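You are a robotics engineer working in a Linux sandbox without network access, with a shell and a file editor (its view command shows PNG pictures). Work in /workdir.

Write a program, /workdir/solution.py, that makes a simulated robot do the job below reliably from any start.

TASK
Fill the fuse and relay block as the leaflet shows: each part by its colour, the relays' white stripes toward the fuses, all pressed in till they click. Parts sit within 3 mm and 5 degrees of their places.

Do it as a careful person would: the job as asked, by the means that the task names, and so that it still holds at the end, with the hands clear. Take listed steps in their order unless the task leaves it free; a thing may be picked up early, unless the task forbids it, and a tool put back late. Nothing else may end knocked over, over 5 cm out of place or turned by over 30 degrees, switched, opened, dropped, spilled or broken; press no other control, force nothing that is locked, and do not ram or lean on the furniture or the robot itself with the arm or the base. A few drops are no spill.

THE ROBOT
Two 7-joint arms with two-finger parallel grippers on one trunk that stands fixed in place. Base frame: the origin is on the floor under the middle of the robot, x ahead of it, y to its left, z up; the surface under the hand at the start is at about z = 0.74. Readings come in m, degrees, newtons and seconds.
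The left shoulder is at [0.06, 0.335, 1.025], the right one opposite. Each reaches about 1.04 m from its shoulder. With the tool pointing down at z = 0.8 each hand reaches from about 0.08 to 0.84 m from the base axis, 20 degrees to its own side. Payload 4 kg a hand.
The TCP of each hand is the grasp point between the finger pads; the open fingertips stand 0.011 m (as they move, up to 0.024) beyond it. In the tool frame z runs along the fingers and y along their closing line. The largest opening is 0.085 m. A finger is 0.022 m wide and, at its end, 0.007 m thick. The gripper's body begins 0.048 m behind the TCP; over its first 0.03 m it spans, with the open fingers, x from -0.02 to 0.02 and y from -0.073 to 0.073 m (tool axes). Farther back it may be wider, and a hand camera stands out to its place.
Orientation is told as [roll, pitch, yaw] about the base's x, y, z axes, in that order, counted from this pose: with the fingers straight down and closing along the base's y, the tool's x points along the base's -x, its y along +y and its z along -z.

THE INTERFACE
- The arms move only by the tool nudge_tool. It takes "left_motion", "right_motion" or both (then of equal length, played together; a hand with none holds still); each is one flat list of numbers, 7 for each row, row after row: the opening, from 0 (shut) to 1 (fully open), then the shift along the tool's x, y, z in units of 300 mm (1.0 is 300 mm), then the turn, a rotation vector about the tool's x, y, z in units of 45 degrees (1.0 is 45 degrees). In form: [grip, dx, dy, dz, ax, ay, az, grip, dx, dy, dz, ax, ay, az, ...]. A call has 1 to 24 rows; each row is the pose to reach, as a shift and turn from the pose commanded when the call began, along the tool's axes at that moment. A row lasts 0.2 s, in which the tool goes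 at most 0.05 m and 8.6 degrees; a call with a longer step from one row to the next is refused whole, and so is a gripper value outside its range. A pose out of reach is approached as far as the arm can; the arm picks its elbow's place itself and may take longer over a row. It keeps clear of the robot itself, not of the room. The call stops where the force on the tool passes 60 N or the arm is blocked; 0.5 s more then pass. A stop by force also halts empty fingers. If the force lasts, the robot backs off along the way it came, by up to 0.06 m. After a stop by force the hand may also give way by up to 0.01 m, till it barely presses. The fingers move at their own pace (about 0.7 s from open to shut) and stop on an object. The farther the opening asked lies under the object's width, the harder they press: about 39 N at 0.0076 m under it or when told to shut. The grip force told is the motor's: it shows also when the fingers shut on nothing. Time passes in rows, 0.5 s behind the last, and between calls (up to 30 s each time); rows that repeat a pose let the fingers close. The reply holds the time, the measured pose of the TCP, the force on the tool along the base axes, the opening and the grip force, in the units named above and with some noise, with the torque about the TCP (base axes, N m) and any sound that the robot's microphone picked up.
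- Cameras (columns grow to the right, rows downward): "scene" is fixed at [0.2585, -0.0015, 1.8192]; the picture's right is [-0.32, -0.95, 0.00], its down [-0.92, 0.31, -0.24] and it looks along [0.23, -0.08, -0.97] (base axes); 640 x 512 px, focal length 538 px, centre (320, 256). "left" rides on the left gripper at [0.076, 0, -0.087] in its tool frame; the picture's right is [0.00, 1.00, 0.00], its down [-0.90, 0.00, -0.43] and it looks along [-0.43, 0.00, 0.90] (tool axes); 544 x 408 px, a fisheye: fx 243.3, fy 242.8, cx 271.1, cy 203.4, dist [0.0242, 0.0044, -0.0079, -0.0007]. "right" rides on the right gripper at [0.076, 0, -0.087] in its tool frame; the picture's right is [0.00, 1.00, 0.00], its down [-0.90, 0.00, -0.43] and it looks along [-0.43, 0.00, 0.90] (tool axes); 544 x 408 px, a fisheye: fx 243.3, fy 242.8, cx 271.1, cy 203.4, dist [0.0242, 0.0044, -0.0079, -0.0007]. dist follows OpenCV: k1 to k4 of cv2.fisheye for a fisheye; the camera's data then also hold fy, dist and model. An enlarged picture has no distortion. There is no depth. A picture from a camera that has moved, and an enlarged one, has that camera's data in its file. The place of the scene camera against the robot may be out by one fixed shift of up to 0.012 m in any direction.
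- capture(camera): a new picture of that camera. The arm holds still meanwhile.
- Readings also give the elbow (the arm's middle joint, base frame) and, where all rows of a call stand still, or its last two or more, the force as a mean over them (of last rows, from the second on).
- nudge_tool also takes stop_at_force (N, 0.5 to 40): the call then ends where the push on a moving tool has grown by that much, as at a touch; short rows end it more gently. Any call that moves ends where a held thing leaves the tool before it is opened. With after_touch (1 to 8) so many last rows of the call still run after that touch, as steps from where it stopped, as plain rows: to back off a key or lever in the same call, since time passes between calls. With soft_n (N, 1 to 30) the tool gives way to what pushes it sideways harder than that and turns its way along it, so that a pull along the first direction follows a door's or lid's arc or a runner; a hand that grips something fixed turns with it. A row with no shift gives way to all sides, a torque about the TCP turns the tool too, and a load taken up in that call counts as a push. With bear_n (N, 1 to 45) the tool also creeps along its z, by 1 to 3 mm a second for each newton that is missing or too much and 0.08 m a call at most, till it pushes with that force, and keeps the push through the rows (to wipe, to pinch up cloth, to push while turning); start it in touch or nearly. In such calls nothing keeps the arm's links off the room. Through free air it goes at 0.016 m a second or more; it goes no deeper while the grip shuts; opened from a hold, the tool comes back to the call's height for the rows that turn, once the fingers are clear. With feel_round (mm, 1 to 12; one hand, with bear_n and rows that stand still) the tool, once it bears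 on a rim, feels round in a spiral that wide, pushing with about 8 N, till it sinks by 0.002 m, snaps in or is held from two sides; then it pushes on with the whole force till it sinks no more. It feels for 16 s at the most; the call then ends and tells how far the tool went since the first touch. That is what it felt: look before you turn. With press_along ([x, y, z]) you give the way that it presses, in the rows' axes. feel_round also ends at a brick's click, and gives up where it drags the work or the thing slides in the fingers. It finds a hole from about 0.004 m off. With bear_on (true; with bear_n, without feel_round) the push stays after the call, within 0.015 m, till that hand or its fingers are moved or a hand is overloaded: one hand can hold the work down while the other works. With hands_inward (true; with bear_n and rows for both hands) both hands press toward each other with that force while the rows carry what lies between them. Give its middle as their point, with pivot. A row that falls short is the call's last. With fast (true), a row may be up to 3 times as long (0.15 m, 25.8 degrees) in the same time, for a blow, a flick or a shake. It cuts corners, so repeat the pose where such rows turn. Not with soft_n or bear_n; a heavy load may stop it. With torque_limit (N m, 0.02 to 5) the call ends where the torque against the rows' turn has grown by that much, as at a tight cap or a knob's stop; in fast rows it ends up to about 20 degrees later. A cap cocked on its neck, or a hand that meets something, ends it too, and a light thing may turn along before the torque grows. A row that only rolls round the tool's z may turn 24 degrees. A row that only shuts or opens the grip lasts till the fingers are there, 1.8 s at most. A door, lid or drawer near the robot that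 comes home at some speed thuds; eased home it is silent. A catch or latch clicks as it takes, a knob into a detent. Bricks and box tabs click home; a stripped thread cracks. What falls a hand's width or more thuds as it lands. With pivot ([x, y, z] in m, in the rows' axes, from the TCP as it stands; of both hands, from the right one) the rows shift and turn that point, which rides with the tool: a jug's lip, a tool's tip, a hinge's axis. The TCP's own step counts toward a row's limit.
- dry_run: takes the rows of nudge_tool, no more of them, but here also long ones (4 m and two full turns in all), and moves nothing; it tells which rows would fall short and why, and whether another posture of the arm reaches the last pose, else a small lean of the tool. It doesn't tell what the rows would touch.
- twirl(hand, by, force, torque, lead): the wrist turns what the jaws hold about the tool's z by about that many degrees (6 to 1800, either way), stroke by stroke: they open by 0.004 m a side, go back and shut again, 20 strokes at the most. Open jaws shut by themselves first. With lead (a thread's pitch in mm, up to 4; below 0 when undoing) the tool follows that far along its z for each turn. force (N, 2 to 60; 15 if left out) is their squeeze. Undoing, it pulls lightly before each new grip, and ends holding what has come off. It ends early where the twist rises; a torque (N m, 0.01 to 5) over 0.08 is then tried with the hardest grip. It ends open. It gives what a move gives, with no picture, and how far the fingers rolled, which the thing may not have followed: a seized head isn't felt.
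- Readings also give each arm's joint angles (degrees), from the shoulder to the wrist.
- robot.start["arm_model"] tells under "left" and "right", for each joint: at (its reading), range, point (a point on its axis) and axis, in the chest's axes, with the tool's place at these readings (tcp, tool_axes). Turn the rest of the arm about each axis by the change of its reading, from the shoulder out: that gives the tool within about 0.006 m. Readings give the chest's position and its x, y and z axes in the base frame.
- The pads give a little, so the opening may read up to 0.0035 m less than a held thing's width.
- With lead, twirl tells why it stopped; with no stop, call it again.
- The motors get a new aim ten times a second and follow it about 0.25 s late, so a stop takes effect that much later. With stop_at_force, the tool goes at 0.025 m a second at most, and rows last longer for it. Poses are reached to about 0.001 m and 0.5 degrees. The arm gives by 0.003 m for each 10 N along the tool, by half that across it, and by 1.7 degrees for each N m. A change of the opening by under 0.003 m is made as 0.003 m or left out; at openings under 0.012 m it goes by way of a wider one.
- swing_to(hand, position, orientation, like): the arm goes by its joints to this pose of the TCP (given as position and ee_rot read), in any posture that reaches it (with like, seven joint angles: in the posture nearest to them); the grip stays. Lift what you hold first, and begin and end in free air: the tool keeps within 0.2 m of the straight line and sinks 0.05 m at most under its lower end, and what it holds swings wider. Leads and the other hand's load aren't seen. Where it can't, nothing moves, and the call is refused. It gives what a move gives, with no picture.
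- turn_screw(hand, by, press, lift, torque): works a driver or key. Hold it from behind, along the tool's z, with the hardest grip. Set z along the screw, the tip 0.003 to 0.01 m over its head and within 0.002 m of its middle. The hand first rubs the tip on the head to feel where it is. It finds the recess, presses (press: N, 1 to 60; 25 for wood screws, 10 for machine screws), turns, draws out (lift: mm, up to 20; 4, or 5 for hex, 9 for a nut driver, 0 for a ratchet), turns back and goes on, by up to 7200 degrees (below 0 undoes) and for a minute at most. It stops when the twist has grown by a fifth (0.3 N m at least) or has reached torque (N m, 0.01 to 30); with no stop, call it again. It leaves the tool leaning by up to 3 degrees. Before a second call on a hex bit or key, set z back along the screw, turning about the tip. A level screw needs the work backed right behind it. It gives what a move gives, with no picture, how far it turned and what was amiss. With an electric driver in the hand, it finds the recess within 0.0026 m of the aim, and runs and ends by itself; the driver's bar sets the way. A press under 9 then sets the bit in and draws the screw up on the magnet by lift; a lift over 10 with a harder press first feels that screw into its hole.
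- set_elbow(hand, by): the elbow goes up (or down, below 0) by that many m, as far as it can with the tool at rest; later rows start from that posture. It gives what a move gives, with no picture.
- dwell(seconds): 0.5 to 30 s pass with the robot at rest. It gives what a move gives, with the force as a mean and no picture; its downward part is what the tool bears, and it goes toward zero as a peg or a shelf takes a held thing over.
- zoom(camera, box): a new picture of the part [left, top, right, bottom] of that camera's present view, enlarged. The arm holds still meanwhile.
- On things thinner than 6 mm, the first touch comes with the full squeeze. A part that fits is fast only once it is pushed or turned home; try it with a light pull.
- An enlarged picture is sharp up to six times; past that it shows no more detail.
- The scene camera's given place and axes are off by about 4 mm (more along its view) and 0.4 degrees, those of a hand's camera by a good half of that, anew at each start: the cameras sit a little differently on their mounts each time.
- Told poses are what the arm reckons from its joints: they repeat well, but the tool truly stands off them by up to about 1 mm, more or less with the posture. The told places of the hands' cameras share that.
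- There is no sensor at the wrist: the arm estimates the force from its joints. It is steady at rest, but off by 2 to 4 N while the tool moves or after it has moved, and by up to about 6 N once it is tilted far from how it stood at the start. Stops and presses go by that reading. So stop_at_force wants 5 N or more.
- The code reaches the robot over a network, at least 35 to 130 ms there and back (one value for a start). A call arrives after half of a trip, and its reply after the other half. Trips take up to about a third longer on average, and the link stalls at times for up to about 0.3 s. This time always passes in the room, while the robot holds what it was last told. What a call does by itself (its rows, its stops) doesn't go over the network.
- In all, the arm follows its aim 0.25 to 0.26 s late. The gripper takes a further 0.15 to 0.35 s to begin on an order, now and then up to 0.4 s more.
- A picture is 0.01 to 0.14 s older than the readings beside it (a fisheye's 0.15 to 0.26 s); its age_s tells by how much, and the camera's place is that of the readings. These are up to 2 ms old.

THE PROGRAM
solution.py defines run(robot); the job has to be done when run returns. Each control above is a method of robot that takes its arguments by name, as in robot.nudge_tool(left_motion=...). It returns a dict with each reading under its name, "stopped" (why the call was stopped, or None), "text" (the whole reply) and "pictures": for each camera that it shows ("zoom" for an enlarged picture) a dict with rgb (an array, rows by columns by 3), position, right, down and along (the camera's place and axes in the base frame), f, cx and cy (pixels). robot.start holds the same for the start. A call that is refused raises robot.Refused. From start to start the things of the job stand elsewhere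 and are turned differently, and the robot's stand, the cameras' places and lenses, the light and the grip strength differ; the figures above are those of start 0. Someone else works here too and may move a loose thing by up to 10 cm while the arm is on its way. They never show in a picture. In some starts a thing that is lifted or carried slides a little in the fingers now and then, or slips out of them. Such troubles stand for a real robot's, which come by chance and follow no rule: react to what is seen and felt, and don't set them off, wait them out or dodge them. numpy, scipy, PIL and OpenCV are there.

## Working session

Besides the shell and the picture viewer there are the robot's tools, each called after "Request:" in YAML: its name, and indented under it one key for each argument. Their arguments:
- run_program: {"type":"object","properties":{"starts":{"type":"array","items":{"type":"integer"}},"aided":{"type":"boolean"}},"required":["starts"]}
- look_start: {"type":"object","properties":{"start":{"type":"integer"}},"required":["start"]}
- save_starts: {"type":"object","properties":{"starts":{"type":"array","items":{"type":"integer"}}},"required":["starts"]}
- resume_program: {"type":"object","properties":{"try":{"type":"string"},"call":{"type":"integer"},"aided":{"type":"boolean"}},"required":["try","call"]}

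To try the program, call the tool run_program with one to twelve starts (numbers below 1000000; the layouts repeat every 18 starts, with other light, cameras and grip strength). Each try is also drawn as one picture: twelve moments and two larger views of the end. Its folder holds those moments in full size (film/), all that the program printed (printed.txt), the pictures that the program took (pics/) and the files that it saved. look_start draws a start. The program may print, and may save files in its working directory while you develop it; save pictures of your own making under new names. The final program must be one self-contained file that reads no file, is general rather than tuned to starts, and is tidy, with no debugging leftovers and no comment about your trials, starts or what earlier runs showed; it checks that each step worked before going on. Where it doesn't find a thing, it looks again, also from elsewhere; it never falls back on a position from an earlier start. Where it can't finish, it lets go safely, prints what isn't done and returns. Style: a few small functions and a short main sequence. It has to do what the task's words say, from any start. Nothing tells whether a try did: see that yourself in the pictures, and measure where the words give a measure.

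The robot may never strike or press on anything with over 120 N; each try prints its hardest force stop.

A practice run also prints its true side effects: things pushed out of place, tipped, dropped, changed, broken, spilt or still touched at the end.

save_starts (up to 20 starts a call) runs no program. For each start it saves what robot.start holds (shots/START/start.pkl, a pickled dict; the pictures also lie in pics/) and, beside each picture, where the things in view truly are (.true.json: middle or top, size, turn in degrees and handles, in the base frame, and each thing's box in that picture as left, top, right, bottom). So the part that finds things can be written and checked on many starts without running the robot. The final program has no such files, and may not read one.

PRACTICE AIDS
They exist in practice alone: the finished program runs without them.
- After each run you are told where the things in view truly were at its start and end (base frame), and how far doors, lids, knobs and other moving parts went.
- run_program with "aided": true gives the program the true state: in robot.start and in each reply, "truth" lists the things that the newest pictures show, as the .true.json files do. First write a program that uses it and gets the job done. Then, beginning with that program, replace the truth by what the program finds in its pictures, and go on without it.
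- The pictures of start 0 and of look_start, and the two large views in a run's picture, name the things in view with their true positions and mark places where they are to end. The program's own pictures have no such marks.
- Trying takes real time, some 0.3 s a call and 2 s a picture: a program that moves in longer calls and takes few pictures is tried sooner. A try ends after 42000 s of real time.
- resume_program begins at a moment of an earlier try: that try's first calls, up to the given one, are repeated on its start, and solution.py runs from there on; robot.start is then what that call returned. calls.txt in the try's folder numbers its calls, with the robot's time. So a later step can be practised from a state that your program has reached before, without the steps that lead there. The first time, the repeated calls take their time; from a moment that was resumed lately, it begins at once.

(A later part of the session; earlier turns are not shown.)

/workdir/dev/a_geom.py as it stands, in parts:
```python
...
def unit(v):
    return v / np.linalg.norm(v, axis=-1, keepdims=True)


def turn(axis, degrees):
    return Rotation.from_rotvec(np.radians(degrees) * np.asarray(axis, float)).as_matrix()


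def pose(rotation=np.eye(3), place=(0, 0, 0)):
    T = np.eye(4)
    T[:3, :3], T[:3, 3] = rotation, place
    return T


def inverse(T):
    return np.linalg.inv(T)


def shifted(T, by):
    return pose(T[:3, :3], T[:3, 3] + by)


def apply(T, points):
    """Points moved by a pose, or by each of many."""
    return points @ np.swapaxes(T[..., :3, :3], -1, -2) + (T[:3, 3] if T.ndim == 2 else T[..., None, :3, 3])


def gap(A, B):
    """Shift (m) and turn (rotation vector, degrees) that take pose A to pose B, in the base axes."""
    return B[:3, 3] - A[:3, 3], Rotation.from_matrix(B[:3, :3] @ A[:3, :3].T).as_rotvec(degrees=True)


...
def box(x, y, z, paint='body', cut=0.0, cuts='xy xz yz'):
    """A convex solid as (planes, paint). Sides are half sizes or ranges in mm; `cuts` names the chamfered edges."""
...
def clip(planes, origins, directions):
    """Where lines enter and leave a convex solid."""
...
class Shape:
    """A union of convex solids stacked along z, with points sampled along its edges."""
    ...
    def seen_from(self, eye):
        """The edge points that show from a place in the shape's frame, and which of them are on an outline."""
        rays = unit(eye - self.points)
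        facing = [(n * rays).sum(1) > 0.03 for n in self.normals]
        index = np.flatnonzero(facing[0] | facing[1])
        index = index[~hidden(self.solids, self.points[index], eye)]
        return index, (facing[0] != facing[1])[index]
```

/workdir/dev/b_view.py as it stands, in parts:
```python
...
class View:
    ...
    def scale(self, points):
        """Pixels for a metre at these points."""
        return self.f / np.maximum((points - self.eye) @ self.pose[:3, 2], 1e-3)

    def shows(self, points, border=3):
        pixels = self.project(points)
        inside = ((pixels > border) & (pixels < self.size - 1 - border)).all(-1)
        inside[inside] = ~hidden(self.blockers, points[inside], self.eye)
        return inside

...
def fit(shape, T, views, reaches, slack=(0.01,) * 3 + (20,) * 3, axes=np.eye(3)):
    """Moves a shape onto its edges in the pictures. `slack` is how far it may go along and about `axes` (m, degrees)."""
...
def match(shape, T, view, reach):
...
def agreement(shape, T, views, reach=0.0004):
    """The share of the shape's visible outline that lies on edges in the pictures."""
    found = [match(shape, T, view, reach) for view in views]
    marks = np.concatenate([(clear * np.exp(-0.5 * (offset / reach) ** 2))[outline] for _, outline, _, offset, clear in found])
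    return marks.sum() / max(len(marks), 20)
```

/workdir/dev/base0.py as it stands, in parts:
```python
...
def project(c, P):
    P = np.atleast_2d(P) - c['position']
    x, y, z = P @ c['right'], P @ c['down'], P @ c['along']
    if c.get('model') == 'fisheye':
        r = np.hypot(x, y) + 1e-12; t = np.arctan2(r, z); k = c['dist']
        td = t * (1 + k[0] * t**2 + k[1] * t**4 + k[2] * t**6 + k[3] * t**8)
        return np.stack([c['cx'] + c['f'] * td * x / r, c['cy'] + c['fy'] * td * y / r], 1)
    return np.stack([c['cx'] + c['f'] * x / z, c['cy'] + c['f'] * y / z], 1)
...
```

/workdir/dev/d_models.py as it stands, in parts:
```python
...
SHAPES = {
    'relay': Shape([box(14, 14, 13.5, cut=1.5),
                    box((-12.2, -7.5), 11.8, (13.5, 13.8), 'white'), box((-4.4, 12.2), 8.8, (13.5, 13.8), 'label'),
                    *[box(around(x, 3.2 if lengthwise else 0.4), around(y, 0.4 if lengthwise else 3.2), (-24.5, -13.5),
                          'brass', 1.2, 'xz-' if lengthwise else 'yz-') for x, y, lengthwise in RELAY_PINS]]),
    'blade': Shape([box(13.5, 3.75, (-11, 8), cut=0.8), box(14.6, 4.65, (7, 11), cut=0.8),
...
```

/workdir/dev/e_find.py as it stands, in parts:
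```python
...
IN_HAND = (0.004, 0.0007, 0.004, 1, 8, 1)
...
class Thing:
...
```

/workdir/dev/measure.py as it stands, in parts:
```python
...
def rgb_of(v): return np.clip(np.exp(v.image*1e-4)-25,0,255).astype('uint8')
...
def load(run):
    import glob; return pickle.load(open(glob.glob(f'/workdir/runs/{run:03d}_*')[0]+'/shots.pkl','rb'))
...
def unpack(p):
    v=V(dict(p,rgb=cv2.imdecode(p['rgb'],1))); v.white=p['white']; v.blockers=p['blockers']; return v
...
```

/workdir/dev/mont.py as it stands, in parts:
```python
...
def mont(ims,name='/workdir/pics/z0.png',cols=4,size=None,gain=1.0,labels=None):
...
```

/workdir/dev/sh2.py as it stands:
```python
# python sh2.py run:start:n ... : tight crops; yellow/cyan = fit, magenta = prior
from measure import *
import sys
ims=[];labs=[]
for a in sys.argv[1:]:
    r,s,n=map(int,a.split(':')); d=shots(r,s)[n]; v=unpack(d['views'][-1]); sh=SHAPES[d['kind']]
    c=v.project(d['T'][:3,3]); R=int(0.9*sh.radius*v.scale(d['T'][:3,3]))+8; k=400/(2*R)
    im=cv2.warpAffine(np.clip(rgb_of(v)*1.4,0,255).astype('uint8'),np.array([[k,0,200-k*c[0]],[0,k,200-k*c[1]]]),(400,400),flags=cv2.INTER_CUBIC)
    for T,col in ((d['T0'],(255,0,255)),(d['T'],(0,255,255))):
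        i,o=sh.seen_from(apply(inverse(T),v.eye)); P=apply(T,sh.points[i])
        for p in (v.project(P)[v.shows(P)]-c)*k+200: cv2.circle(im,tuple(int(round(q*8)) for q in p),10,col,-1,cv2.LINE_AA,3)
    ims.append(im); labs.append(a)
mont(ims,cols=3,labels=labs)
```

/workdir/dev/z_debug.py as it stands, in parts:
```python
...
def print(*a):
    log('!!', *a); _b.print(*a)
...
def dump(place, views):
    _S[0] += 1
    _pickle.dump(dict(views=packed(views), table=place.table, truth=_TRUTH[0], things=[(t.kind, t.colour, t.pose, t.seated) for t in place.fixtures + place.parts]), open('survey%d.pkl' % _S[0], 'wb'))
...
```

```bash
cd /workdir/dev; cat > hg.py <<'EOF'
from measure import *
import functools,sys
rows=pickle.load(open('he.pkl','rb')); get=functools.lru_cache(1)(shots)
sh=Shape([box(7.55, 9.05, 14.55, cut=1.3, cuts='xz- yz-'), box(3.4, 6, (14.55, 15.3), 'label')])
sel=[r for r in rows if r['kind']=='cartridge' and r['ax']=='y' and r['end']>55 and abs(r['tight'][0])<1 and r['free'][4]>2.5]
print(len(sel)); ims=[];labs=[]
for r in sel[::max(1,len(sel)//6)][:6]:
    d=get(r['run'],r['st'])[r['n']]; v=unpack(d['views'][0]); T0=d['T0']; G=d['tool']; axes=G[:3,:3]
    ray=unit(T0[:3,3]-v.eye); y=G[:3,1]; A=Rotation.from_matrix(np.column_stack([unit(np.cross(y,ray)),y,ray])).as_matrix()
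    free=fit(sh,fit(sh,T0,[v],[0.002,0.0012,0.0008],IN_HAND,axes),[v],[0.0008,0.0005,0.0004,0.0003],IN_HAND,axes)
    tight=fit(sh,T0,[v],[0.001,0.0006,0.0004,0.0003],(0.001,0.0007,0.00002,0.3,0.05,0.3),A)
    c=v.project(T0[:3,3]); R=int(0.9*sh.radius*v.scale(T0[:3,3]))+8; k=440/(2*R)
    im=cv2.warpAffine(np.clip(rgb_of(v)*1.4,0,255).astype('uint8'),np.array([[k,0,220-k*c[0]],[0,k,220-k*c[1]]]),(440,440),flags=cv2.INTER_CUBIC)
    for T,col in ((tight,(255,0,255)),(free,(0,255,255))):
        i,o=sh.seen_from(apply(inverse(T),v.eye)); P=apply(T,sh.points[i])
        for p in (v.project(P)[v.shows(P)]-c)*k+220: cv2.circle(im,tuple(int(round(q*8)) for q in p),10,col,-1,cv2.LINE_AA,3)
    ims.append(im); labs.append(f"{r['run']}:{r['st']}:{r['n']} e{r['end']:.0f} r{r['free'][4]:.1f} {r['free'][6]:.2f}/{r['tight'][6]:.2f}")
mont(ims,cols=3,labels=labs)
EOF
python hg.py
```

```text
25
```

View /workdir/pics/z0.png

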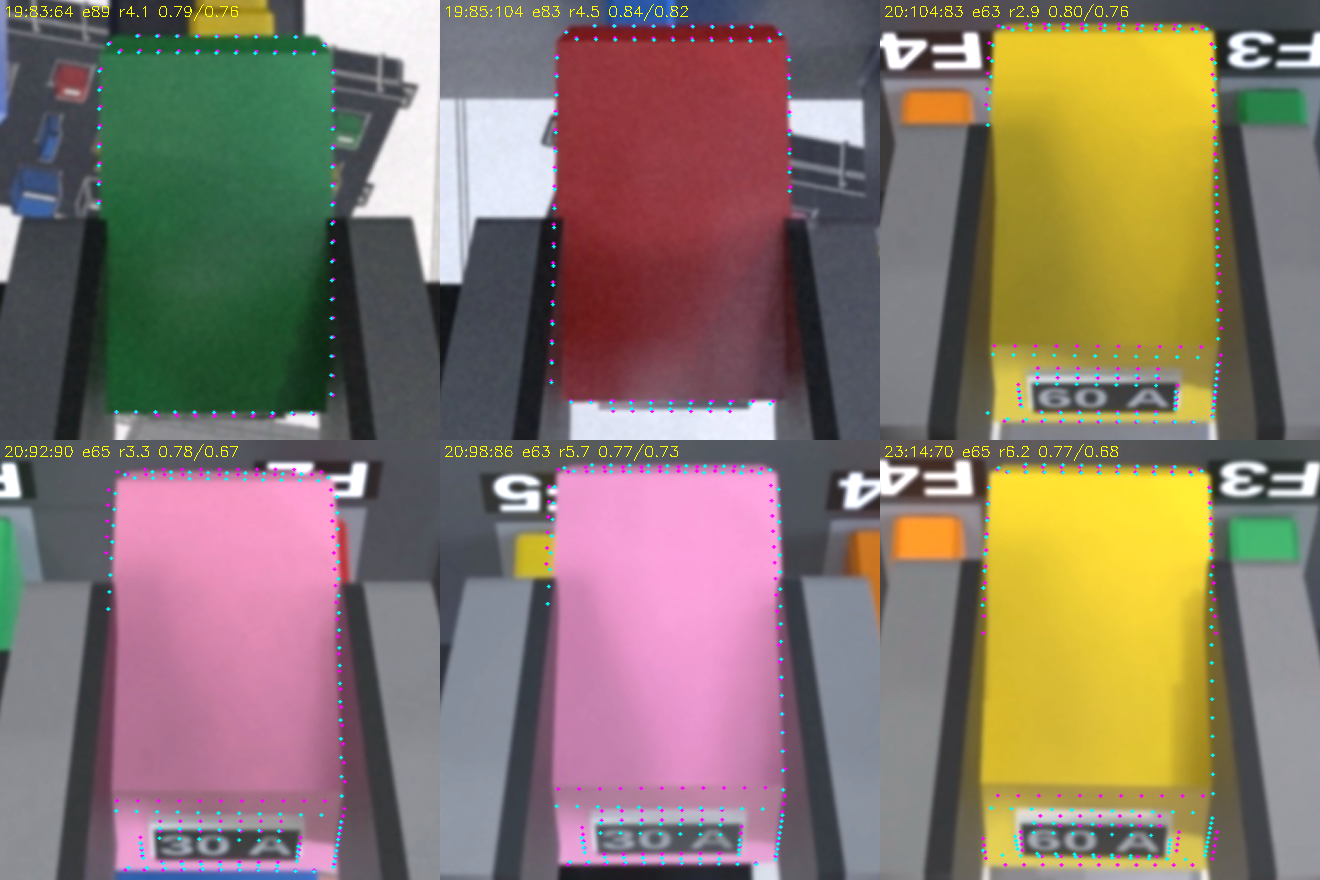

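```bash
cd /workdir/dev; cat > he.py <<'EOF'
# refit held shots with variants
from measure import *
import functools,sys,collections
rows=pickle.load(open('hb.pkl','rb')); get=functools.lru_cache(1)(shots)
new=Shape([box(7.5, 9.0, 14.5, cut=1.3, cuts='xz- yz-'), box(3.0, 6, (14.5, 15.2), 'label')])
def allagree(shape,T,view,reach=0.0003):
    _,outline,_,offset,clear=match(shape,T,view,reach)
    m=clear*np.exp(-0.5*(offset/reach)**2); w=np.where(outline,1,0.5)
    return (m*w).sum()/max(w.sum(),20)
out=[]
for r in rows:
    d=get(r['run'],r['st'])[r['n']]; v=unpack(d['views'][0]); T0=d['T0']; G=d['tool']; axes=G[:3,:3]
    sh=new if r['kind']=='cartridge' else SHAPES[r['kind']]
    ray=unit(T0[:3,3]-v.eye); y=G[:3,1]; A=Rotation.from_matrix(np.column_stack([unit(np.cross(y,ray)),y,ray])).as_matrix()
    free=fit(sh,fit(sh,T0,[v],[0.002,0.0012,0.0008],IN_HAND,axes),[v],[0.0008,0.0005,0.0004,0.0003],IN_HAND,axes)
    h0=fit(sh,T0,[v],[0.001,0.0006,0.0004,0.0003,0.0003],(0.001,0.0007,0.00002,1,0.02,1),A)
    h1=fit(sh,T0,[v],[0.002,0.0012,0.0008,0.0005,0.0004,0.0003],(0.004,0.0007,0.004,1,0.02,1),A)
    e=dict(r); e['A']=A
    for k,T in (('free',free),('h0',h0),('h1',h1),('old',d['T'])):
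        s,t=gap(T0,T); e[k]=np.array((*(1e3*s@A),*(t@A),allagree(sh,T,v),agreement(sh,T,[v],0.0003)))
    out.append(e)
pickle.dump(out,open('he.pkl','wb'))
EOF
time python he.py; cat > hf.py <<'EOF'
import pickle,collections,numpy as np
np.set_printoptions(precision=2,suppress=True,linewidth=250)
rows=pickle.load(open('he.pkl','rb')); g=collections.defaultdict(list)
for r in rows: g[r['kind'],r['ax'],'end-on' if r['end']<18 else 'mid' if r['end']<55 else 'side'].append(r)
P=[5,25,50,75,95]
for k,v in sorted(g.items()):
    v=[r for r in v if abs(r['old'][0])<0.8]
    if len(v)<6: continue
    f,h0,h1=(np.array([r[n] for r in v]) for n in ('free','h0','h1'))
    print(*k,len(v),'lat',np.percentile(h0[:,0],[5,50,95]),'dep1',np.percentile(h1[:,2],P).round(1),'rot',np.percentile(f[:,4],P).round(1),'1-0',np.percentile(h1[:,6]-h0[:,6],[50,90,100]),'2-1',np.percentile(f[:,6]-np.maximum(h1[:,6],h0[:,6]),[50,90,100]))
print()
for r in sorted(rows,key=lambda r:(r['kind'],r['ax'])):
    if abs(r['old'][0])>=0.8 or r['old'][6]-r['h0'][6]>0.1:
        print(f"{r['run']}:{r['st']}:{r['n']}",r['kind'][:4],r['ax'],round(r['end']),'g',(-r['A'][2,[0,2]]).round(1),'old',r['old'][[0,2,4]].round(1),'h1',r['h1'][[0,2]].round(1),*(round(100*r[n][6]) for n in ('h0','h1','free','old')))
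EOF
python hf.py
```

```text
blade x mid 21 lat [-0.53  0.07  0.67] dep1 [-0.2  0.1  0.4  0.6  1.3] rot [-0.1  0.2  0.4  0.6  1.4] 1-0 [0.   0.06 0.11] 2-1 [0.   0.03 0.1 ]
blade x side 105 lat [-0.43  0.11  0.54] dep1 [-0.1  0.4  0.6  1.   1.6] rot [-2.  -0.8 -0.3  0.5  1.9] 1-0 [0.01 0.04 0.14] 2-1 [0.   0.03 0.17]
blade y mid 46 lat [-0.47 -0.16  0.42] dep1 [-1.4 -0.9 -0.6 -0.3  0. ] rot [-0.4 -0.4 -0.2  0.   0.9] 1-0 [0.01 0.09 0.21] 2-1 [-0.    0.01  0.03]
blade z side 6 lat [-0.21  0.22  0.68] dep1 [0.  0.6 0.7 0.8 1.1] rot [-0.7 -0.5 -0.2  0.3  0.8] 1-0 [0.01 0.08 0.12] 2-1 [0.   0.01 0.01]
cartridge x mid 22 lat [-0.3   0.07  0.43] dep1 [-2.9 -0.7 -0.3  0.1  1.1] rot [0.1 0.4 0.6 0.8 1.4] 1-0 [0.01 0.04 0.11] 2-1 [0.   0.01 0.02]
cartridge x side 27 lat [-0.48  0.04  0.56] dep1 [-1.2 -0.5 -0.1  0.9  1.8] rot [-2.2 -0.5 -0.3  0.4  3. ] 1-0 [0.01 0.04 0.08] 2-1 [0.   0.02 0.03]
cartridge y end-on 6 lat [-0.35 -0.16  0.15] dep1 [-6.1 -0.5 -0.3  0.5  1.1] rot [-0.4 -0.2  0.4  2.9  7.5] 1-0 [0.02 0.09 0.15] 2-1 [0.   0.03 0.05]
cartridge y mid 18 lat [-0.58 -0.03  0.62] dep1 [-1.4 -0.3  0.4  1.3  2.7] rot [-2.6 -0.3  0.2  0.4  1.6] 1-0 [0.02 0.07 0.16] 2-1 [0.01 0.04 0.09]
cartridge y side 67 lat [-0.24  0.08  0.42] dep1 [-1.8 -0.9 -0.4 -0.1  0.6] rot [-1.2 -0.6  1.2  2.4  5.4] 1-0 [0.01 0.06 0.12] 2-1 [0.01 0.06 0.11]
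cartridge z side 23 lat [-0.41  0.04  0.44] dep1 [-1.  -0.5  0.2  0.8  1.1] rot [-0.2 -0.1  0.1  0.3  0.7] 1-0 [0.01 0.06 0.09] 2-1 [0.   0.02 0.04]
plug x mid 21 lat [-0.4   0.02  0.46] dep1 [-1.1 -0.2  0.2  0.4  0.6] rot [-0.3 -0.2 -0.   0.1  0.6] 1-0 [0.   0.01 0.03] 2-1 [0.   0.01 0.03]
plug x side 30 lat [-0.45  0.01  0.49] dep1 [-0.4 -0.1  0.2  0.5  1.4] rot [-0.9 -0.3 -0.   0.2  0.7] 1-0 [0.01 0.09 0.18] 2-1 [0.   0.02 0.23]
relay x end-on 7 lat [-0.21  0.23  0.44] dep1 [-0.5 -0.1  0.   0.3  0.5] rot [-0.5 -0.4  0.1  0.2  0.2] 1-0 [0.01 0.02 0.03] 2-1 [0.   0.01 0.02]
relay x mid 84 lat [-0.53 -0.02  0.53] dep1 [-1.  -0.5 -0.3 -0.   0.5] rot [-0.4 -0.2 -0.1  0.   0.1] 1-0 [0.01 0.05 0.28] 2-1 [0.   0.01 0.01]
relay x side 41 lat [-0.33  0.07  0.45] dep1 [-1.4 -0.4 -0.3 -0.   0.5] rot [-2.  -0.4 -0.2  0.1  0.3] 1-0 [0.01 0.04 0.12] 2-1 [0.   0.04 0.11]
relay y mid 15 lat [-0.41  0.02  0.64] dep1 [-1.1 -0.3 -0.   0.7  1.6] rot [-0.5 -0.3 -0.2  0.   4.2] 1-0 [0.   0.09 0.2 ] 2-1 [0.   0.02 0.17]

19:82:43 blad x 56 g [0.6 0.8] old [-0.3  1.1  1.7] h1 [-0.3  1.9] 73 80 85 85
19:83:30 blad x 22 g [0.4 0.9] old [ 0.3 -1.5  2.7] h1 [ 0.2 -0.5] 54 52 64 66
19:83:37 blad x 67 g [0.9 0.4] old [-0.5 -0.3  2.6] h1 [-0.5 -1.4] 70 76 84 84
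19:86:37 blad x 67 g [0.9 0.4] old [1.  0.9 2.9] h1 [0.8 0.2] 62 72 74 74
19:86:57 blad x 80 g [1.  0.2] old [ 0.9 -0.   3.2] h1 [ 0.9 -1.8] 55 67 75 75
19:88:34 blad x 74 g [1.  0.3] old [ 0.6 -0.5 -2.1] h1 [ 0.4 -0.3] 64 68 78 81
19:88:39 blad x 55 g [0.6 0.8] old [ 0.7 -0.2  0.5] h1 [ 0.7 -0. ] 74 85 86 86
20:104:42 blad x 21 g [0.9 0.4] old [2.7 0.6 2.6] h1 [2.2 1.9] 46 69 84 82
20:90:40 blad x 67 g [0.9 0.4] old [ 2.9  1.  -0.4] h1 [-0.4 -0.5] 45 48 48 77
20:90:45 blad x 55 g [0.6 0.8] old [ 0.8 -0.3  1.5] h1 [0.8 0.3] 83 85 89 89
20:97:32 blad x 75 g [1.  0.3] old [ 0.8 -1.2 13.3] h1 [ 0.4 -3.8] 42 46 57 57
20:97:48 blad x 41 g [0.8 0.7] old [3.2 1.9 2.4] h1 [1.7 2.6] 37 51 52 84
20:97:50 blad x 67 g [0.9 0.4] old [0.8 1.4 3.8] h1 [ 0.7 -0.9] 62 62 68 67
20:97:57 blad x 68 g [0.9 0.4] old [1.1 2.  3. ] h1 [ 0.9 -0.8] 62 62 70 71
23:220:57 blad x 68 g [0.9 0.4] old [ 1.4 -0.6 16.9] h1 [-0.2 -2.8] 51 49 61 58
23:220:60 blad x 67 g [0.9 0.4] old [4.6 1.5 2.6] h1 [ 0.6 -1. ] 41 41 43 82
23:221:59 blad x 67 g [0.9 0.4] old [-0.5  4.8 -2.4] h1 [-0.6  5.3] 56 70 75 75
23:225:33 blad x 68 g [0.9 0.4] old [3.1 3.1 0.2] h1 [ 0.1 -1.7] 36 41 40 70
23:225:58 blad x 68 g [0.9 0.4] old [ 0.4  4.4 11.8] h1 [0.1 0.5] 48 46 64 65
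23:226:51 blad x 62 g [0.9 0.5] old [3.3 1.9 1.8] h1 [-0.1 -3.3] 44 45 51 80
19:84:47 blad y 36 g [0.6 0.8] old [ 0.1 -0.8 -0.2] h1 [ 0.1 -0.8] 59 71 71 71
19:86:43 blad y 29 g [0.5 0.9] old [ 1.9 -3.5  7.5] h1 [1.4 1.7] 41 55 52 47
19:86:64 blad y 36 g [0.6 0.8] old [ 0.1 -0.6  0.1] h1 [ 0.1 -0.6] 56 77 77 77
20:97:30 blad y 58 g [0.9 0.5] old [  0.7 -14.7   2.9] h1 [-0.1 -6.1] 45 52 66 66
23:102:54 blad y 36 g [0.6 0.8] old [ 0.  -0.3 -0.2] h1 [ 0.1 -0.6] 55 73 75 75
23:221:45 blad y 37 g [0.6 0.8] old [1.7 2.3 3.7] h1 [ 0.4 -2.6] 58 61 66 67
23:225:43 blad y 37 g [0.6 0.8] old [ 1.3 -2.1  5.7] h1 [ 0.8 -2.2] 58 65 60 60
23:226:39 blad y 37 g [0.6 0.8] old [-0.2 -0.9 -0.4] h1 [-0.2 -1.2] 59 69 71 72
23:226:61 blad y 37 g [0.6 0.8] old [ 1.2 -6.   4.1] h1 [ 0.4 -3.3] 46 49 57 53
19:85:34 blad z 89 g [0.6 0.8] old [ -4.5  11.4 -27.7] h1 [-0.2  0.8] 30 31 31 30
19:86:35 blad z 89 g [0.5 0.9] old [ 1.6 -0.5 -0.4] h1 [ 1.6 -1. ] 31 74 80 79
19:88:63 blad z 90 g [0.6 0.8] old [-2.  -0.9 -4. ] h1 [-1.4 -3.8] 34 38 39 45
19:89:62 blad z 89 g [0.4 0.9] old [0.7 0.1 1.1] h1 [0.7 0.7] 59 71 71 71
20:104:34 blad z 90 g [0.5 0.9] old [ -1.4   1.3 -12.4] h1 [-1.2 -0.7] 43 47 45 46
20:93:44 blad z 90 g [0.7 0.7] old [-2.1  2.6 -2.8] h1 [-1.9  2.4] 44 58 64 63
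23:221:57 blad z 90 g [0.7 0.7] old [-1.   2.6 -1.1] h1 [-0.9  1.3] 66 68 72 72
19:87:69 cart x 86 g [-0.1  1. ] old [9.9 5.9 7.7] h1 [-0.2  3.5] 35 41 38 80
19:88:84 cart x 18 g [1.  0.3] old [-2.4  8.5 -1.8] h1 [-2.5  4.7] 37 50 54 57
19:88:86 cart x 65 g [0.9 0.4] old [-1.   0.9 -1.9] h1 [-0.7  2.1] 69 75 78 69
19:88:96 cart x 65 g [0.9 0.4] old [4.1 6.3 5.1] h1 [ 1.5 -8. ] 50 57 55 72
20:97:99 cart x 47 g [0.7 0.7] old [ 0.9  1.3 -0.8] h1 [0.9 0.3] 67 74 76 76
23:14:58 cart x 64 g [0.9 0.4] old [-0.8  0.7  0.4] h1 [-0.8  0.3] 82 87 85 78
19:83:82 cart y 4 g [-0.1  1. ] old [1.1 1.6 3.9] h1 [ 0.3 -5.9] 81 76 81 82
19:85:91 cart y 19 g [-0.3  0.9] old [ 0.8  5.6 -0.1] h1 [0.7 4.7] 69 71 83 74
19:86:81 cart y 81 g [ 1.  -0.1] old [ 0.8  0.5 -3.6] h1 [1.  0.8] 79 81 80 79
19:88:78 cart y 19 g [0.9 0.3] old [-0.4 -2.8 -6.8] h1 [-1.6 -4.3] 38 54 56 55
19:88:80 cart y 64 g [0.9 0.4] old [ 1.  -2.2 -0.4] h1 [ 1.1 -2.4] 48 61 61 61
19:89:98 cart y 64 g [0.9 0.4] old [ 0.2 -0.2  3.9] h1 [ 0.3 -1.2] 60 70 77 73
20:91:79 cart y 28 g [-0.5  0.9] old [0.9 1.4 0.3] h1 [0.9 0.9] 78 79 81 78
20:92:83 cart y 63 g [0.9 0.5] old [-0.1  2.3  2.7] h1 [-0.2 -0.4] 68 73 80 79
20:98:92 cart y 32 g [-0.5  0.9] old [0.  3.6 2.7] h1 [-0.   5.7] 63 62 72 75
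23:102:76 cart y 84 g [1.  0.1] old [ 0.8 -0.3  8.3] h1 [ 0.  -1.3] 73 80 83 80
23:14:76 cart y 64 g [0.4 0.9] old [  9.4   4.7 -29.8] h1 [-0.4 -4.8] 28 35 39 37
23:221:70 cart y 77 g [1.  0.2] old [-0.5  1.6  2.3] h1 [-0.6  0.5] 65 76 79 76
23:225:66 cart y 81 g [ 1.  -0.2] old [ 0.8  2.4 -4.2] h1 [1.1 1.8] 68 81 85 85
23:225:71 cart y 53 g [0.6 0.8] old [2.  1.7 2. ] h1 [2.  2.2] 52 59 64 59
23:226:68 cart y 65 g [0.9 0.4] old [ 0.4 -0.4  4.6] h1 [ 0.4 -0.1] 67 70 81 80
23:237:88 cart y 4 g [-0.1  1. ] old [1.5 0.9 6.7] h1 [-0.2 -0.2] 85 86 87 85
23:237:101 cart y 12 g [0.2 1. ] old [ 4.  -0.9 17.2] h1 [-0.  -4.8] 41 51 73 82
19:82:84 cart z 90 g [0.6 0.8] old [0.5 0.8 0.5] h1 [0.4 0.2] 63 72 74 73
19:89:96 cart z 88 g [0.7 0.7] old [1.5 1.5 0.8] h1 [1.5 1. ] 74 88 90 89
20:97:72 cart z 90 g [0.6 0.8] old [1.1 1.5 0.2] h1 [1.1 0.9] 86 83 83 82
19:82:106 plug x 66 g [0.9 0.4] old [0.7 1.1 0.8] h1 [0.7 0.7] 62 75 77 77
19:88:122 plug x 75 g [1.  0.3] old [ 0.   5.3 -4.1] h1 [-0.1  3.5] 46 54 77 76
20:104:111 plug x 66 g [0.9 0.4] old [ 1.6 -2.8  4.5] h1 [ 1.5 -3.8] 33 42 48 48
20:92:116 plug x 43 g [0.7 0.7] old [-1.7 13.9 10.3] h1 [0.4 0.3] 56 56 56 32
23:225:105 plug x 67 g [0.9 0.4] old [ 0.  -0.3 -0.3] h1 [ 0.  -0.3] 59 74 75 74
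23:226:110 plug x 67 g [0.9 0.4] old [2.  0.8 8. ] h1 [ 1.8 -0.4] 33 50 59 58
19:82:28 rela x 65 g [0.9 0.4] old [-0.4 -0.6  1.9] h1 [-0.4 -0.2] 66 67 77 78
19:85:9 rela x 43 g [0.7 0.7] old [ 0.5 -0.7 -0.3] h1 [ 0.6 -1. ] 64 83 84 84
19:85:14 rela x 49 g [0.8 0.7] old [ 3.7  2.1 -2.9] h1 [0.6 0.8] 43 48 52 75
19:85:19 rela x 32 g [-0.5  0.9] old [ 4.   2.9 -0.3] h1 [1.1 1. ] 56 57 57 82
19:85:21 rela x 37 g [0.6 0.8] old [ 2.3  2.6 -0.2] h1 [0.2 0.3] 59 58 56 81
19:89:2 rela x 73 g [1.  0.3] old [ 1.2 -0.3  0.2] h1 [ 1.1 -0.3] 69 74 74 74
19:89:7 rela x 65 g [0.9 0.4] old [ 0.8 -0.6  0. ] h1 [ 0.8 -0.8] 75 77 77 77
20:104:7 rela x 32 g [0.8 0.5] old [ 2.3  1.5 -0.2] h1 [2.4 1.5] 50 80 80 80
20:104:18 rela x 3 g [-0.  1.] old [-0.8  0.4 -2. ] h1 [-0.4  0.7] 69 70 70 70
20:90:13 rela x 50 g [0.8 0.6] old [3.3 2.8 0.3] h1 [0.6 0.9] 45 47 56 78
20:90:25 rela x 53 g [0.6 0.8] old [ 1.4  0.6 -0.5] h1 [1.5 0.6] 58 81 82 82
20:92:3 rela x 7 g [0.1 1. ] old [ 1.4 -1.   4.4] h1 [ 0.6 -0.2] 73 73 62 62
20:92:17 rela x 37 g [0.6 0.8] old [ 1.4  5.4 -1.6] h1 [-0.4  0.5] 33 38 52 59
20:98:18 rela x 56 g [0.8 0.6] old [-0.6 -0.6 -5. ] h1 [-0.7 -1.2] 61 67 71 72
23:15:12 rela x 36 g [0.6 0.8] old [ 0.6 -0.7 -0.1] h1 [ 0.6 -0.8] 51 79 79 79
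23:15:22 rela x 35 g [-0.6  0.8] old [-1.  -0.2  0.7] h1 [-1.1 -0.4] 76 77 73 81
23:220:24 rela x 52 g [0.8 0.6] old [-0.5 -0.5 -0.1] h1 [-0.5 -0.4] 54 80 81 81
23:221:18 rela x 37 g [0.6 0.8] old [-0.2 -0.2 -0.1] h1 [-0.2 -0.1] 60 69 69 71
23:226:2 rela x 31 g [-0.5  0.9] old [-1.2  4.4 -3.4] h1 [-1.3  3.5] 48 69 68 68
23:226:5 rela x 66 g [0.9 0.4] old [4.7 3.  1.5] h1 [ 0.2 -0.1] 26 27 27 72
23:226:10 rela x 25 g [0.9 0.4] old [ 1.3  0.6 -0.5] h1 [1.3 0.6] 75 79 81 80
23:226:12 rela x 66 g [0.9 0.4] old [ 1.1 -1.1  2. ] h1 [ 1.3 -1.2] 58 78 67 67
23:233:2 rela x 74 g [1.  0.3] old [ 0.4 -2.7 -1.9] h1 [ 0.5 -2.9] 58 68 74 74
23:233:24 rela x 65 g [0.9 0.4] old [-0.7  0.4  1.4] h1 [-0.8  0.6] 66 70 77 77
23:237:24 rela x 53 g [0.6 0.8] old [-1.1 -0.3 -0.2] h1 [-1.1 -0.3] 81 82 82 82
23:237:26 rela x 66 g [0.9 0.4] old [ 0.5 -0.5  0. ] h1 [ 0.5 -0.5] 63 75 76 76
19:86:14 rela y 30 g [0.5 0.9] old [1.3 4.1 6.4] h1 [1.3 2.3] 56 65 57 57
19:88:18 rela y 21 g [0.9 0.4] old [ 0.1 -1.1  3.9] h1 [0.2 1.4] 58 59 76 77
20:91:27 rela y 52 g [0.6 0.8] old [ 0.2  1.6 -0.2] h1 [0.2 1.5] 69 79 80 80
20:91:32 rela y 66 g [0.9 0.4] old [-0.   0.2  0.2] h1 [-0.   0.2] 64 77 78 78
20:93:23 rela y 40 g [-0.6  0.8] old [-0.3 -0.2 -0. ] h1 [-0.3 -0.1] 58 77 78 78
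20:97:24 rela y 31 g [0.5 0.9] old [1.4 1.9 5.3] h1 [1.3 0.1] 70 71 64 64
20:98:23 rela y 52 g [0.8 0.6] old [-0.9  0.1 -0.5] h1 [-0.9  0.1] 77 78 79 79
19:83:25 rela z 88 g [0.4 0.9] old [ 0.2 -0.3 -0.1] h1 [ 0.2 -0.2] 64 84 84 81
real	0m48.699s
user	0m48.895s
sys	0m0.277s
```

```bash
cd /workdir/dev; python sh2.py 20:97:32 23:220:57 23:225:58 20:97:30 23:226:61 23:225:43 23:14:76 23:226:110 23:221:45
```

```text
(no output)
```

View /workdir/pics/z0.png

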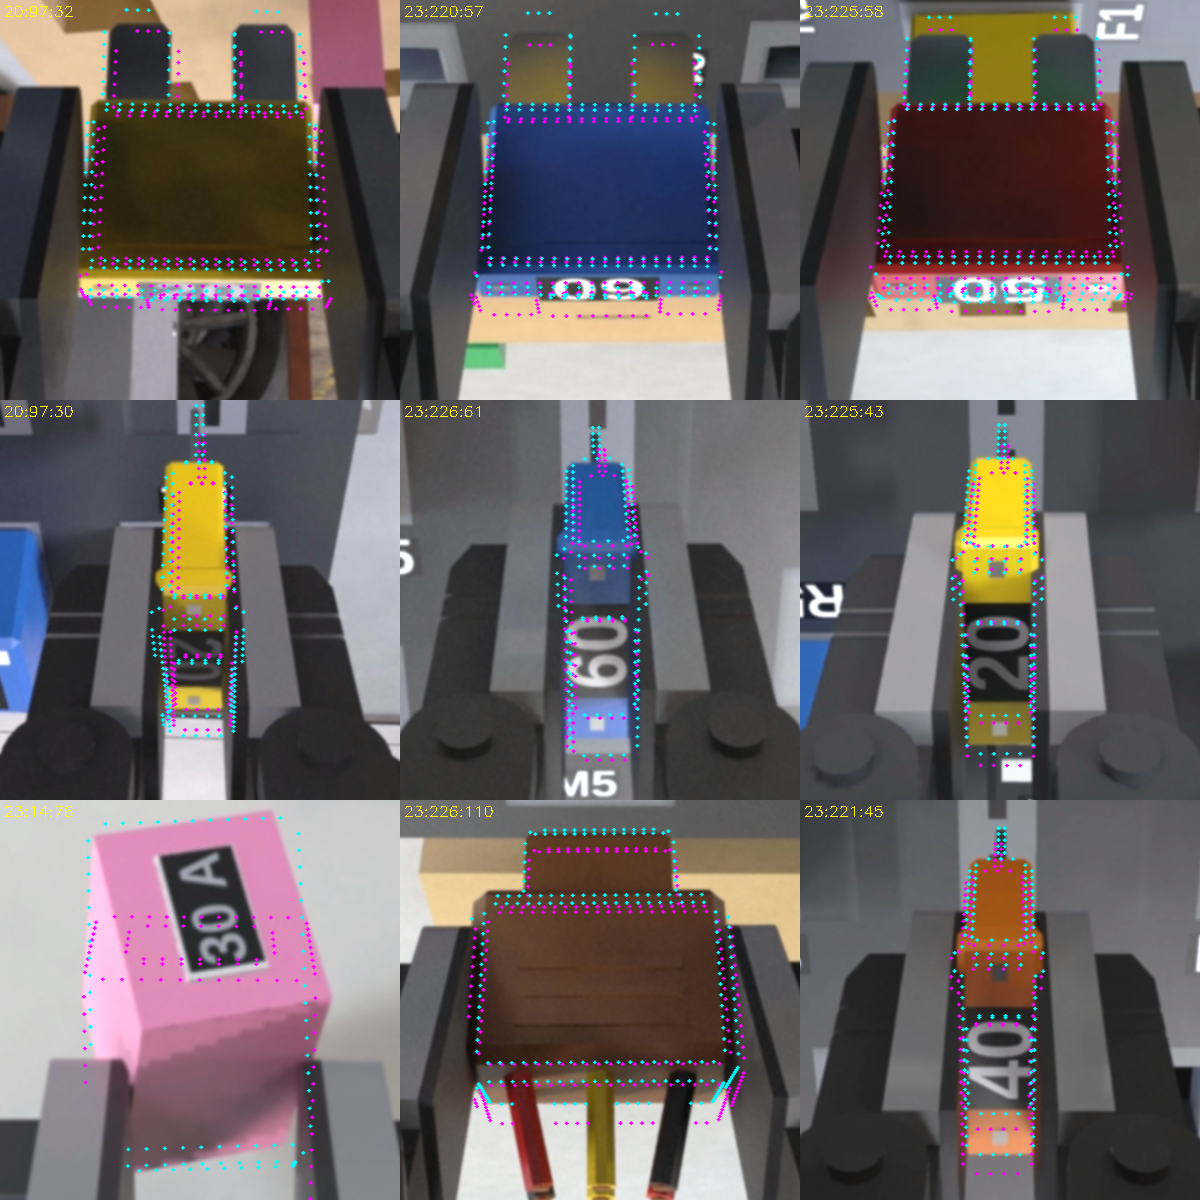

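```bash
cd /workdir/dev; cat > hh.py <<'EOF'
from measure import *
import functools,sys,collections
rows=pickle.load(open('hb.pkl','rb')); get=functools.lru_cache(1)(shots)
SHAPES['cartridge']=Shape([box(7.52, 9.02, 14.52, cut=1.3, cuts='xz- yz-'), box(3.0, 6, (14.52, 15.1), 'label')])
def allagree(shape,T,view,reach=0.0003):
    _,outline,_,offset,clear=match(shape,T,view,reach)
    m=clear*np.exp(-0.5*(offset/reach)**2); w=np.where(outline,1,0.5)
    return (m*w).sum()/max(w.sum(),20)
def in_fingers(part,T,view,closing):
    shape,ray=SHAPES[part.kind],unit(np.cross(closing,np.cross(T[:3,3]-view.eye,closing)))
    axes=np.column_stack([np.cross(closing,ray),closing,ray])
    def worth(P):
        shift,twist=gap(T,P)
        return allagree(shape,P,view)-min(0.04,15*np.linalg.norm(shift))-min(0.15,0.025*abs(twist@closing))
    found=[fit(shape,T,[view],[0.0008,0.0005,0.0003,0.0003],(0.001,0.0007,0.00002,1,0.02,1),axes)]
    found+=[fit(shape,shifted(T,d*axes[:,0]),[view],[0.0008,0.0006,0.0004,0.0003,0.0003],(0.001,0.0007,0.004,1,0.02,1),axes) for d in np.arange(-0.011,0.0111,0.001)]
    found.sort(key=worth,reverse=True); slid=found[0]
    found=found[:1]+[fit(shape,pose(turn(closing,a)@slid[:3,:3],slid[:3,3]),[view],[0.0008,0.0005,0.0004,0.0003,0.0003][a==0:],IN_HAND,axes) for a in (0,-4,4,-8,8,-13,13)]
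    return max(found,key=worth),slid,axes
if __name__=='__main__':
  out=[]
  for r in rows:
    d=get(r['run'],r['st'])[r['n']]; v=unpack(d['views'][0]); T0=d['T0']; G=d['tool']; sh=SHAPES[r['kind']]
    new,slid,A=in_fingers(Thing(r['kind'],r['col']),T0,v,G[:3,1])
    e=dict(r); e['A']=A; e['T']=new
    for k,T in (('new',new),('slid',slid),('old',d['T'])):
        s,t=gap(T0,T); e[k]=np.array((*(1e3*s@A),*(t@A),allagree(sh,T,v),agreement(sh,T,[v],0.0008)))
    out.append(e)
  pickle.dump(out,open('he.pkl','wb'))
EOF
time python hh.py; cat > hf.py <<'EOF'
import pickle,collections,numpy as np
np.set_printoptions(precision=2,suppress=True,linewidth=250)
rows=pickle.load(open('he.pkl','rb')); g=collections.defaultdict(list)
for r in rows: g[r['kind'],r['ax'],'end-on' if r['end']<18 else 'mid' if r['end']<55 else 'side'].append(r)
P=[0,5,50,95,100]
for k,v in sorted(g.items()):
    v=[r for r in v if abs(r['new'][0])<1]
    if len(v)<6: continue
    f=np.array([r['new'] for r in v])
    print(*k,len(v),'dep',np.percentile(f[:,2],P).round(1),'rot',np.percentile(f[:,4],P).round(1),'agr',np.percentile(f[:,6],[0,5,50]))
print()
for r in sorted(rows,key=lambda r:(r['kind'],r['ax'])):
    if abs(r['new'][0])>=1.5 or r['new'][6]<0.62 or abs(r['new'][4])>3 or abs(r['new'][2])>2.5:
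        print(f"{r['run']}:{r['st']}:{r['n']}",r['kind'][:4],r['ax'],round(r['end']),'g',*(-r['A'][2,[0,2]]).round(1),'old',*r['old'][[0,2,4]].round(1),'new',*r['new'][[0,2,4]].round(1),'|',*(round(100*r[n][6]) for n in ('old','slid','new')))
EOF
python hf.py
```

```text
blade x mid 22 dep [-0.8 -0.3  0.   0.7  1.3] rot [-0.1 -0.   0.   1.2  1.6] agr [0.75 0.75 0.85]
blade x side 105 dep [-0.5 -0.   0.5  1.5  5.1] rot [-3.9 -1.4 -0.   0.2  2.5] agr [0.72 0.76 0.82]
blade y mid 45 dep [-1.4 -1.2 -0.4  0.   0.7] rot [-0.6 -0.5 -0.   0.   0.2] agr [0.55 0.6  0.73]
blade z side 7 dep [-0.3 -0.2  0.6  1.6  1.8] rot [-0.6 -0.5 -0.   1.   1.4] agr [0.67 0.68 0.72]
cartridge x mid 23 dep [-1.4 -0.5  0.   1.   1.1] rot [-1.2 -0.3  0.   0.5  0.6] agr [0.65 0.68 0.81]
cartridge x side 29 dep [-1.3 -0.8  0.1  2.1  2.3] rot [-0.5 -0.3 -0.   0.3  0.8] agr [0.6  0.72 0.78]
cartridge y end-on 9 dep [-4.1 -2.5  0.   2.   2.4] rot [-0.  -0.   0.   0.5  0.8] agr [0.51 0.63 0.86]
cartridge y mid 19 dep [-0.6 -0.4  0.1  2.3  2.5] rot [-0.1 -0.   0.   1.5  3.4] agr [0.65 0.66 0.78]
cartridge y side 68 dep [-1.7 -1.3 -0.   1.1  2.3] rot [-1.6 -1.1 -0.   1.1  3. ] agr [0.68 0.72 0.79]
cartridge z side 23 dep [-1.  -0.7  0.1  1.2  1.9] rot [-0.9 -0.2  0.   0.7  1.1] agr [0.67 0.71 0.79]
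plug x mid 22 dep [-1.8 -1.2  0.1  0.5  0.8] rot [-0.3 -0.  -0.   0.4  0.6] agr [0.56 0.64 0.73]
plug x side 29 dep [-0.5 -0.5  0.1  0.8  0.9] rot [-0.6 -0.5  0.   0.1  0.8] agr [0.59 0.61 0.74]
relay x end-on 9 dep [-0.5 -0.4  0.2  0.6  0.7] rot [-0.4 -0.3 -0.   0.1  0.2] agr [0.7  0.71 0.78]
relay x mid 84 dep [-1.1 -0.9 -0.2  0.4  1. ] rot [-0.5 -0.2 -0.   0.   0.4] agr [0.52 0.65 0.81]
relay x side 40 dep [-2.8 -1.4 -0.2  0.4  0.8] rot [-1.4 -0.7 -0.   0.1  0.1] agr [0.67 0.7  0.77]
relay y mid 16 dep [-0.9 -0.7 -0.   1.6  1.8] rot [-0.6 -0.5 -0.   0.2  0.7] agr [0.58 0.6  0.69]

19:88:48 blad x 68 g 0.9 0.4 old 0.3 0.7 -1.5 new 0.5 0.6 -3.3 | 73 70 79
20:104:42 blad x 21 g 0.9 0.4 old 2.7 0.6 2.6 new 2.7 1.7 2.4 | 82 70 85
20:90:40 blad x 67 g 0.9 0.4 old 2.9 1.0 -0.4 new 2.9 1.2 -0.0 | 77 76 76
20:97:48 blad x 41 g 0.8 0.7 old 3.2 1.9 2.4 new 3.2 1.9 2.3 | 84 74 83
23:220:57 blad x 68 g 0.9 0.4 old 1.4 -0.6 16.9 new 1.9 1.2 0.1 | 58 79 80
23:220:60 blad x 67 g 0.9 0.4 old 4.6 1.5 2.6 new 4.5 1.1 2.3 | 82 74 82
23:221:59 blad x 67 g 0.9 0.4 old -0.5 4.8 -2.4 new -0.5 5.1 -2.2 | 75 66 75
23:225:33 blad x 68 g 0.9 0.4 old 3.1 3.1 0.2 new 3.1 2.7 -0.2 | 70 60 71
23:225:58 blad x 68 g 0.9 0.4 old 0.4 4.4 11.8 new 0.8 4.2 -3.9 | 65 71 84
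23:226:51 blad x 62 g 0.9 0.5 old 3.3 1.9 1.8 new 3.3 1.9 1.4 | 80 76 80
19:82:38 blad y 35 g 0.6 0.8 old 0.0 -0.1 0.0 new 0.0 -0.0 -0.0 | 67 60 61
19:84:47 blad y 36 g 0.6 0.8 old 0.1 -0.8 -0.2 new 0.2 -1.4 -0.0 | 71 61 61
19:86:43 blad y 29 g 0.5 0.9 old 1.9 -3.5 7.5 new 1.5 1.4 0.0 | 47 57 57
19:86:69 blad y 36 g 0.6 0.8 old 0.6 -1.3 -0.2 new 0.6 -0.5 -0.5 | 62 54 55
20:97:30 blad y 58 g 0.9 0.5 old 0.7 -14.7 2.9 new 2.9 -1.1 -0.0 | 66 56 56
23:221:45 blad y 37 g 0.6 0.8 old 1.7 2.3 3.7 new 1.8 2.4 -0.0 | 67 75 75
23:225:43 blad y 37 g 0.6 0.8 old 1.3 -2.1 5.7 new 2.1 1.5 -0.0 | 60 79 79
23:225:51 blad y 37 g 0.6 0.8 old -0.2 -0.7 -0.2 new -0.2 -0.7 -0.6 | 63 53 57
23:226:39 blad y 37 g 0.6 0.8 old -0.2 -0.9 -0.4 new -0.2 -0.6 -0.0 | 72 60 60
23:226:61 blad y 37 g 0.6 0.8 old 1.2 -6.0 4.1 new 2.0 3.0 0.7 | 53 50 51
19:85:34 blad z 89 g 0.6 0.8 old -4.5 11.4 -27.7 new -11.2 3.7 -0.4 | 30 38 40
19:86:35 blad z 89 g 0.5 0.9 old 1.6 -0.5 -0.4 new 1.6 -1.1 0.1 | 79 55 76
19:88:63 blad z 90 g 0.6 0.8 old -2.0 -0.9 -4.0 new -2.1 -3.3 -0.0 | 45 39 39
20:104:34 blad z 90 g 0.5 0.9 old -1.4 1.3 -12.4 new -1.9 -0.5 -0.0 | 46 49 49
20:93:44 blad z 90 g 0.7 0.7 old -2.1 2.6 -2.8 new -2.4 2.1 1.0 | 63 56 68
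19:87:69 cart x 86 g -0.1 1.0 old 9.9 5.9 7.7 new 8.6 3.1 -0.0 | 81 79 79
19:87:71 cart x 63 g 0.9 0.5 old 0.3 -4.3 -2.7 new 0.6 -1.3 0.0 | 59 60 60
19:88:84 cart x 18 g 1.0 0.3 old -2.4 8.5 -1.8 new -2.7 3.6 1.7 | 57 48 59
19:88:96 cart x 65 g 0.9 0.4 old 4.1 6.3 5.1 new 3.2 0.7 0.0 | 73 82 82
20:90:73 cart x 10 g 1.0 0.2 old 0.4 2.7 0.0 new 0.4 2.5 0.0 | 74 75 76
19:85:91 cart y 19 g -0.3 0.9 old 0.8 5.6 -0.1 new 0.7 2.5 1.2 | 74 75 83
19:88:78 cart y 19 g 0.9 0.3 old -0.4 -2.8 -6.8 new -1.7 -3.7 -0.0 | 56 55 55
19:88:80 cart y 64 g 0.9 0.4 old 1.0 -2.2 -0.4 new 1.3 -0.8 -0.0 | 61 61 61
20:97:93 cart y 64 g 0.9 0.4 old 0.6 -0.0 3.7 new 1.2 3.1 -0.2 | 67 74 76
20:98:92 cart y 32 g -0.5 0.9 old 0.0 3.6 2.7 new 0.0 1.8 3.4 | 76 65 77
23:14:76 cart y 64 g 0.4 0.9 old 9.4 4.7 -29.8 new 1.6 -1.0 0.0 | 37 36 36
23:225:71 cart y 53 g 0.6 0.8 old 2.0 1.7 2.0 new 2.0 0.6 2.2 | 59 55 64
23:237:82 cart y 76 g 1.0 0.2 old -0.2 2.2 3.0 new -0.1 2.3 3.0 | 79 72 80
23:237:101 cart y 12 g 0.2 1.0 old 4.0 -0.9 17.2 new -0.1 -4.1 -0.0 | 81 51 51
19:88:122 plug x 75 g 1.0 0.3 old 0.0 5.3 -4.1 new -1.3 0.7 -0.0 | 76 55 55
20:104:111 plug x 66 g 0.9 0.4 old 1.6 -2.8 4.5 new 2.8 0.6 0.0 | 48 72 72
20:92:116 plug x 43 g 0.7 0.7 old -1.7 13.9 10.3 new 0.4 0.3 -0.0 | 32 56 56
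23:14:91 plug x 81 g 0.2 1.0 old 0.2 0.1 0.5 new 0.2 -0.0 0.0 | 59 59 59
23:225:105 plug x 67 g 0.9 0.4 old 0.0 -0.3 -0.3 new 0.0 0.2 0.0 | 74 60 60
23:226:110 plug x 67 g 0.9 0.4 old 2.0 0.8 8.0 new 2.6 1.2 0.6 | 58 74 76
19:85:14 rela x 49 g 0.8 0.7 old 3.7 2.1 -2.9 new 3.7 2.0 -2.9 | 75 61 76
19:85:19 rela x 32 g -0.5 0.9 old 4.0 2.9 -0.3 new 4.0 2.6 -0.0 | 82 81 81
19:85:21 rela x 37 g 0.6 0.8 old 2.3 2.6 -0.2 new 2.3 2.2 -0.0 | 81 80 80
19:89:17 rela x 36 g 0.6 0.8 old -0.3 0.6 0.2 new -0.3 1.0 0.0 | 54 58 58
20:104:7 rela x 32 g 0.8 0.5 old 2.3 1.5 -0.2 new 2.4 1.6 -0.6 | 80 80 83
20:90:13 rela x 50 g 0.8 0.6 old 3.3 2.8 0.3 new 3.2 2.7 0.0 | 78 78 78
20:92:17 rela x 37 g 0.6 0.8 old 1.4 5.4 -1.6 new 1.8 2.3 0.0 | 59 54 54
23:15:12 rela x 36 g 0.6 0.8 old 0.6 -0.7 -0.1 new 0.5 0.0 -0.0 | 79 52 52
23:220:19 rela x 51 g 0.8 0.6 old -0.1 0.1 0.0 new -0.1 0.0 0.0 | 52 53 53
23:220:24 rela x 52 g 0.8 0.6 old -0.5 -0.4 -0.1 new -0.6 0.3 -0.2 | 81 56 56
23:226:2 rela x 31 g -0.5 0.9 old -1.2 4.4 -3.4 new -1.4 3.0 2.0 | 68 67 76
23:226:5 rela x 66 g 0.9 0.4 old 4.7 3.0 1.5 new 4.8 3.1 1.4 | 72 65 72
23:233:2 rela x 74 g 1.0 0.3 old 0.4 -2.7 -1.9 new 0.3 -2.8 -1.4 | 74 67 73
19:86:14 rela y 30 g 0.5 0.9 old 1.3 4.1 6.4 new 1.4 2.5 1.2 | 57 64 70
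19:86:17 rela y 30 g 0.5 0.9 old 0.0 -1.5 -0.3 new 0.0 -0.4 -0.0 | 64 55 58
19:88:18 rela y 21 g 0.9 0.4 old 0.1 -1.1 3.9 new -0.9 -0.6 0.0 | 77 61 61
19:88:22 rela y 8 g -0.1 1.0 old -0.1 -1.7 -1.0 new -0.0 -0.0 0.0 | 65 61 61
real	4m48.826s
user	4m48.503s
sys	0m0.392s
```

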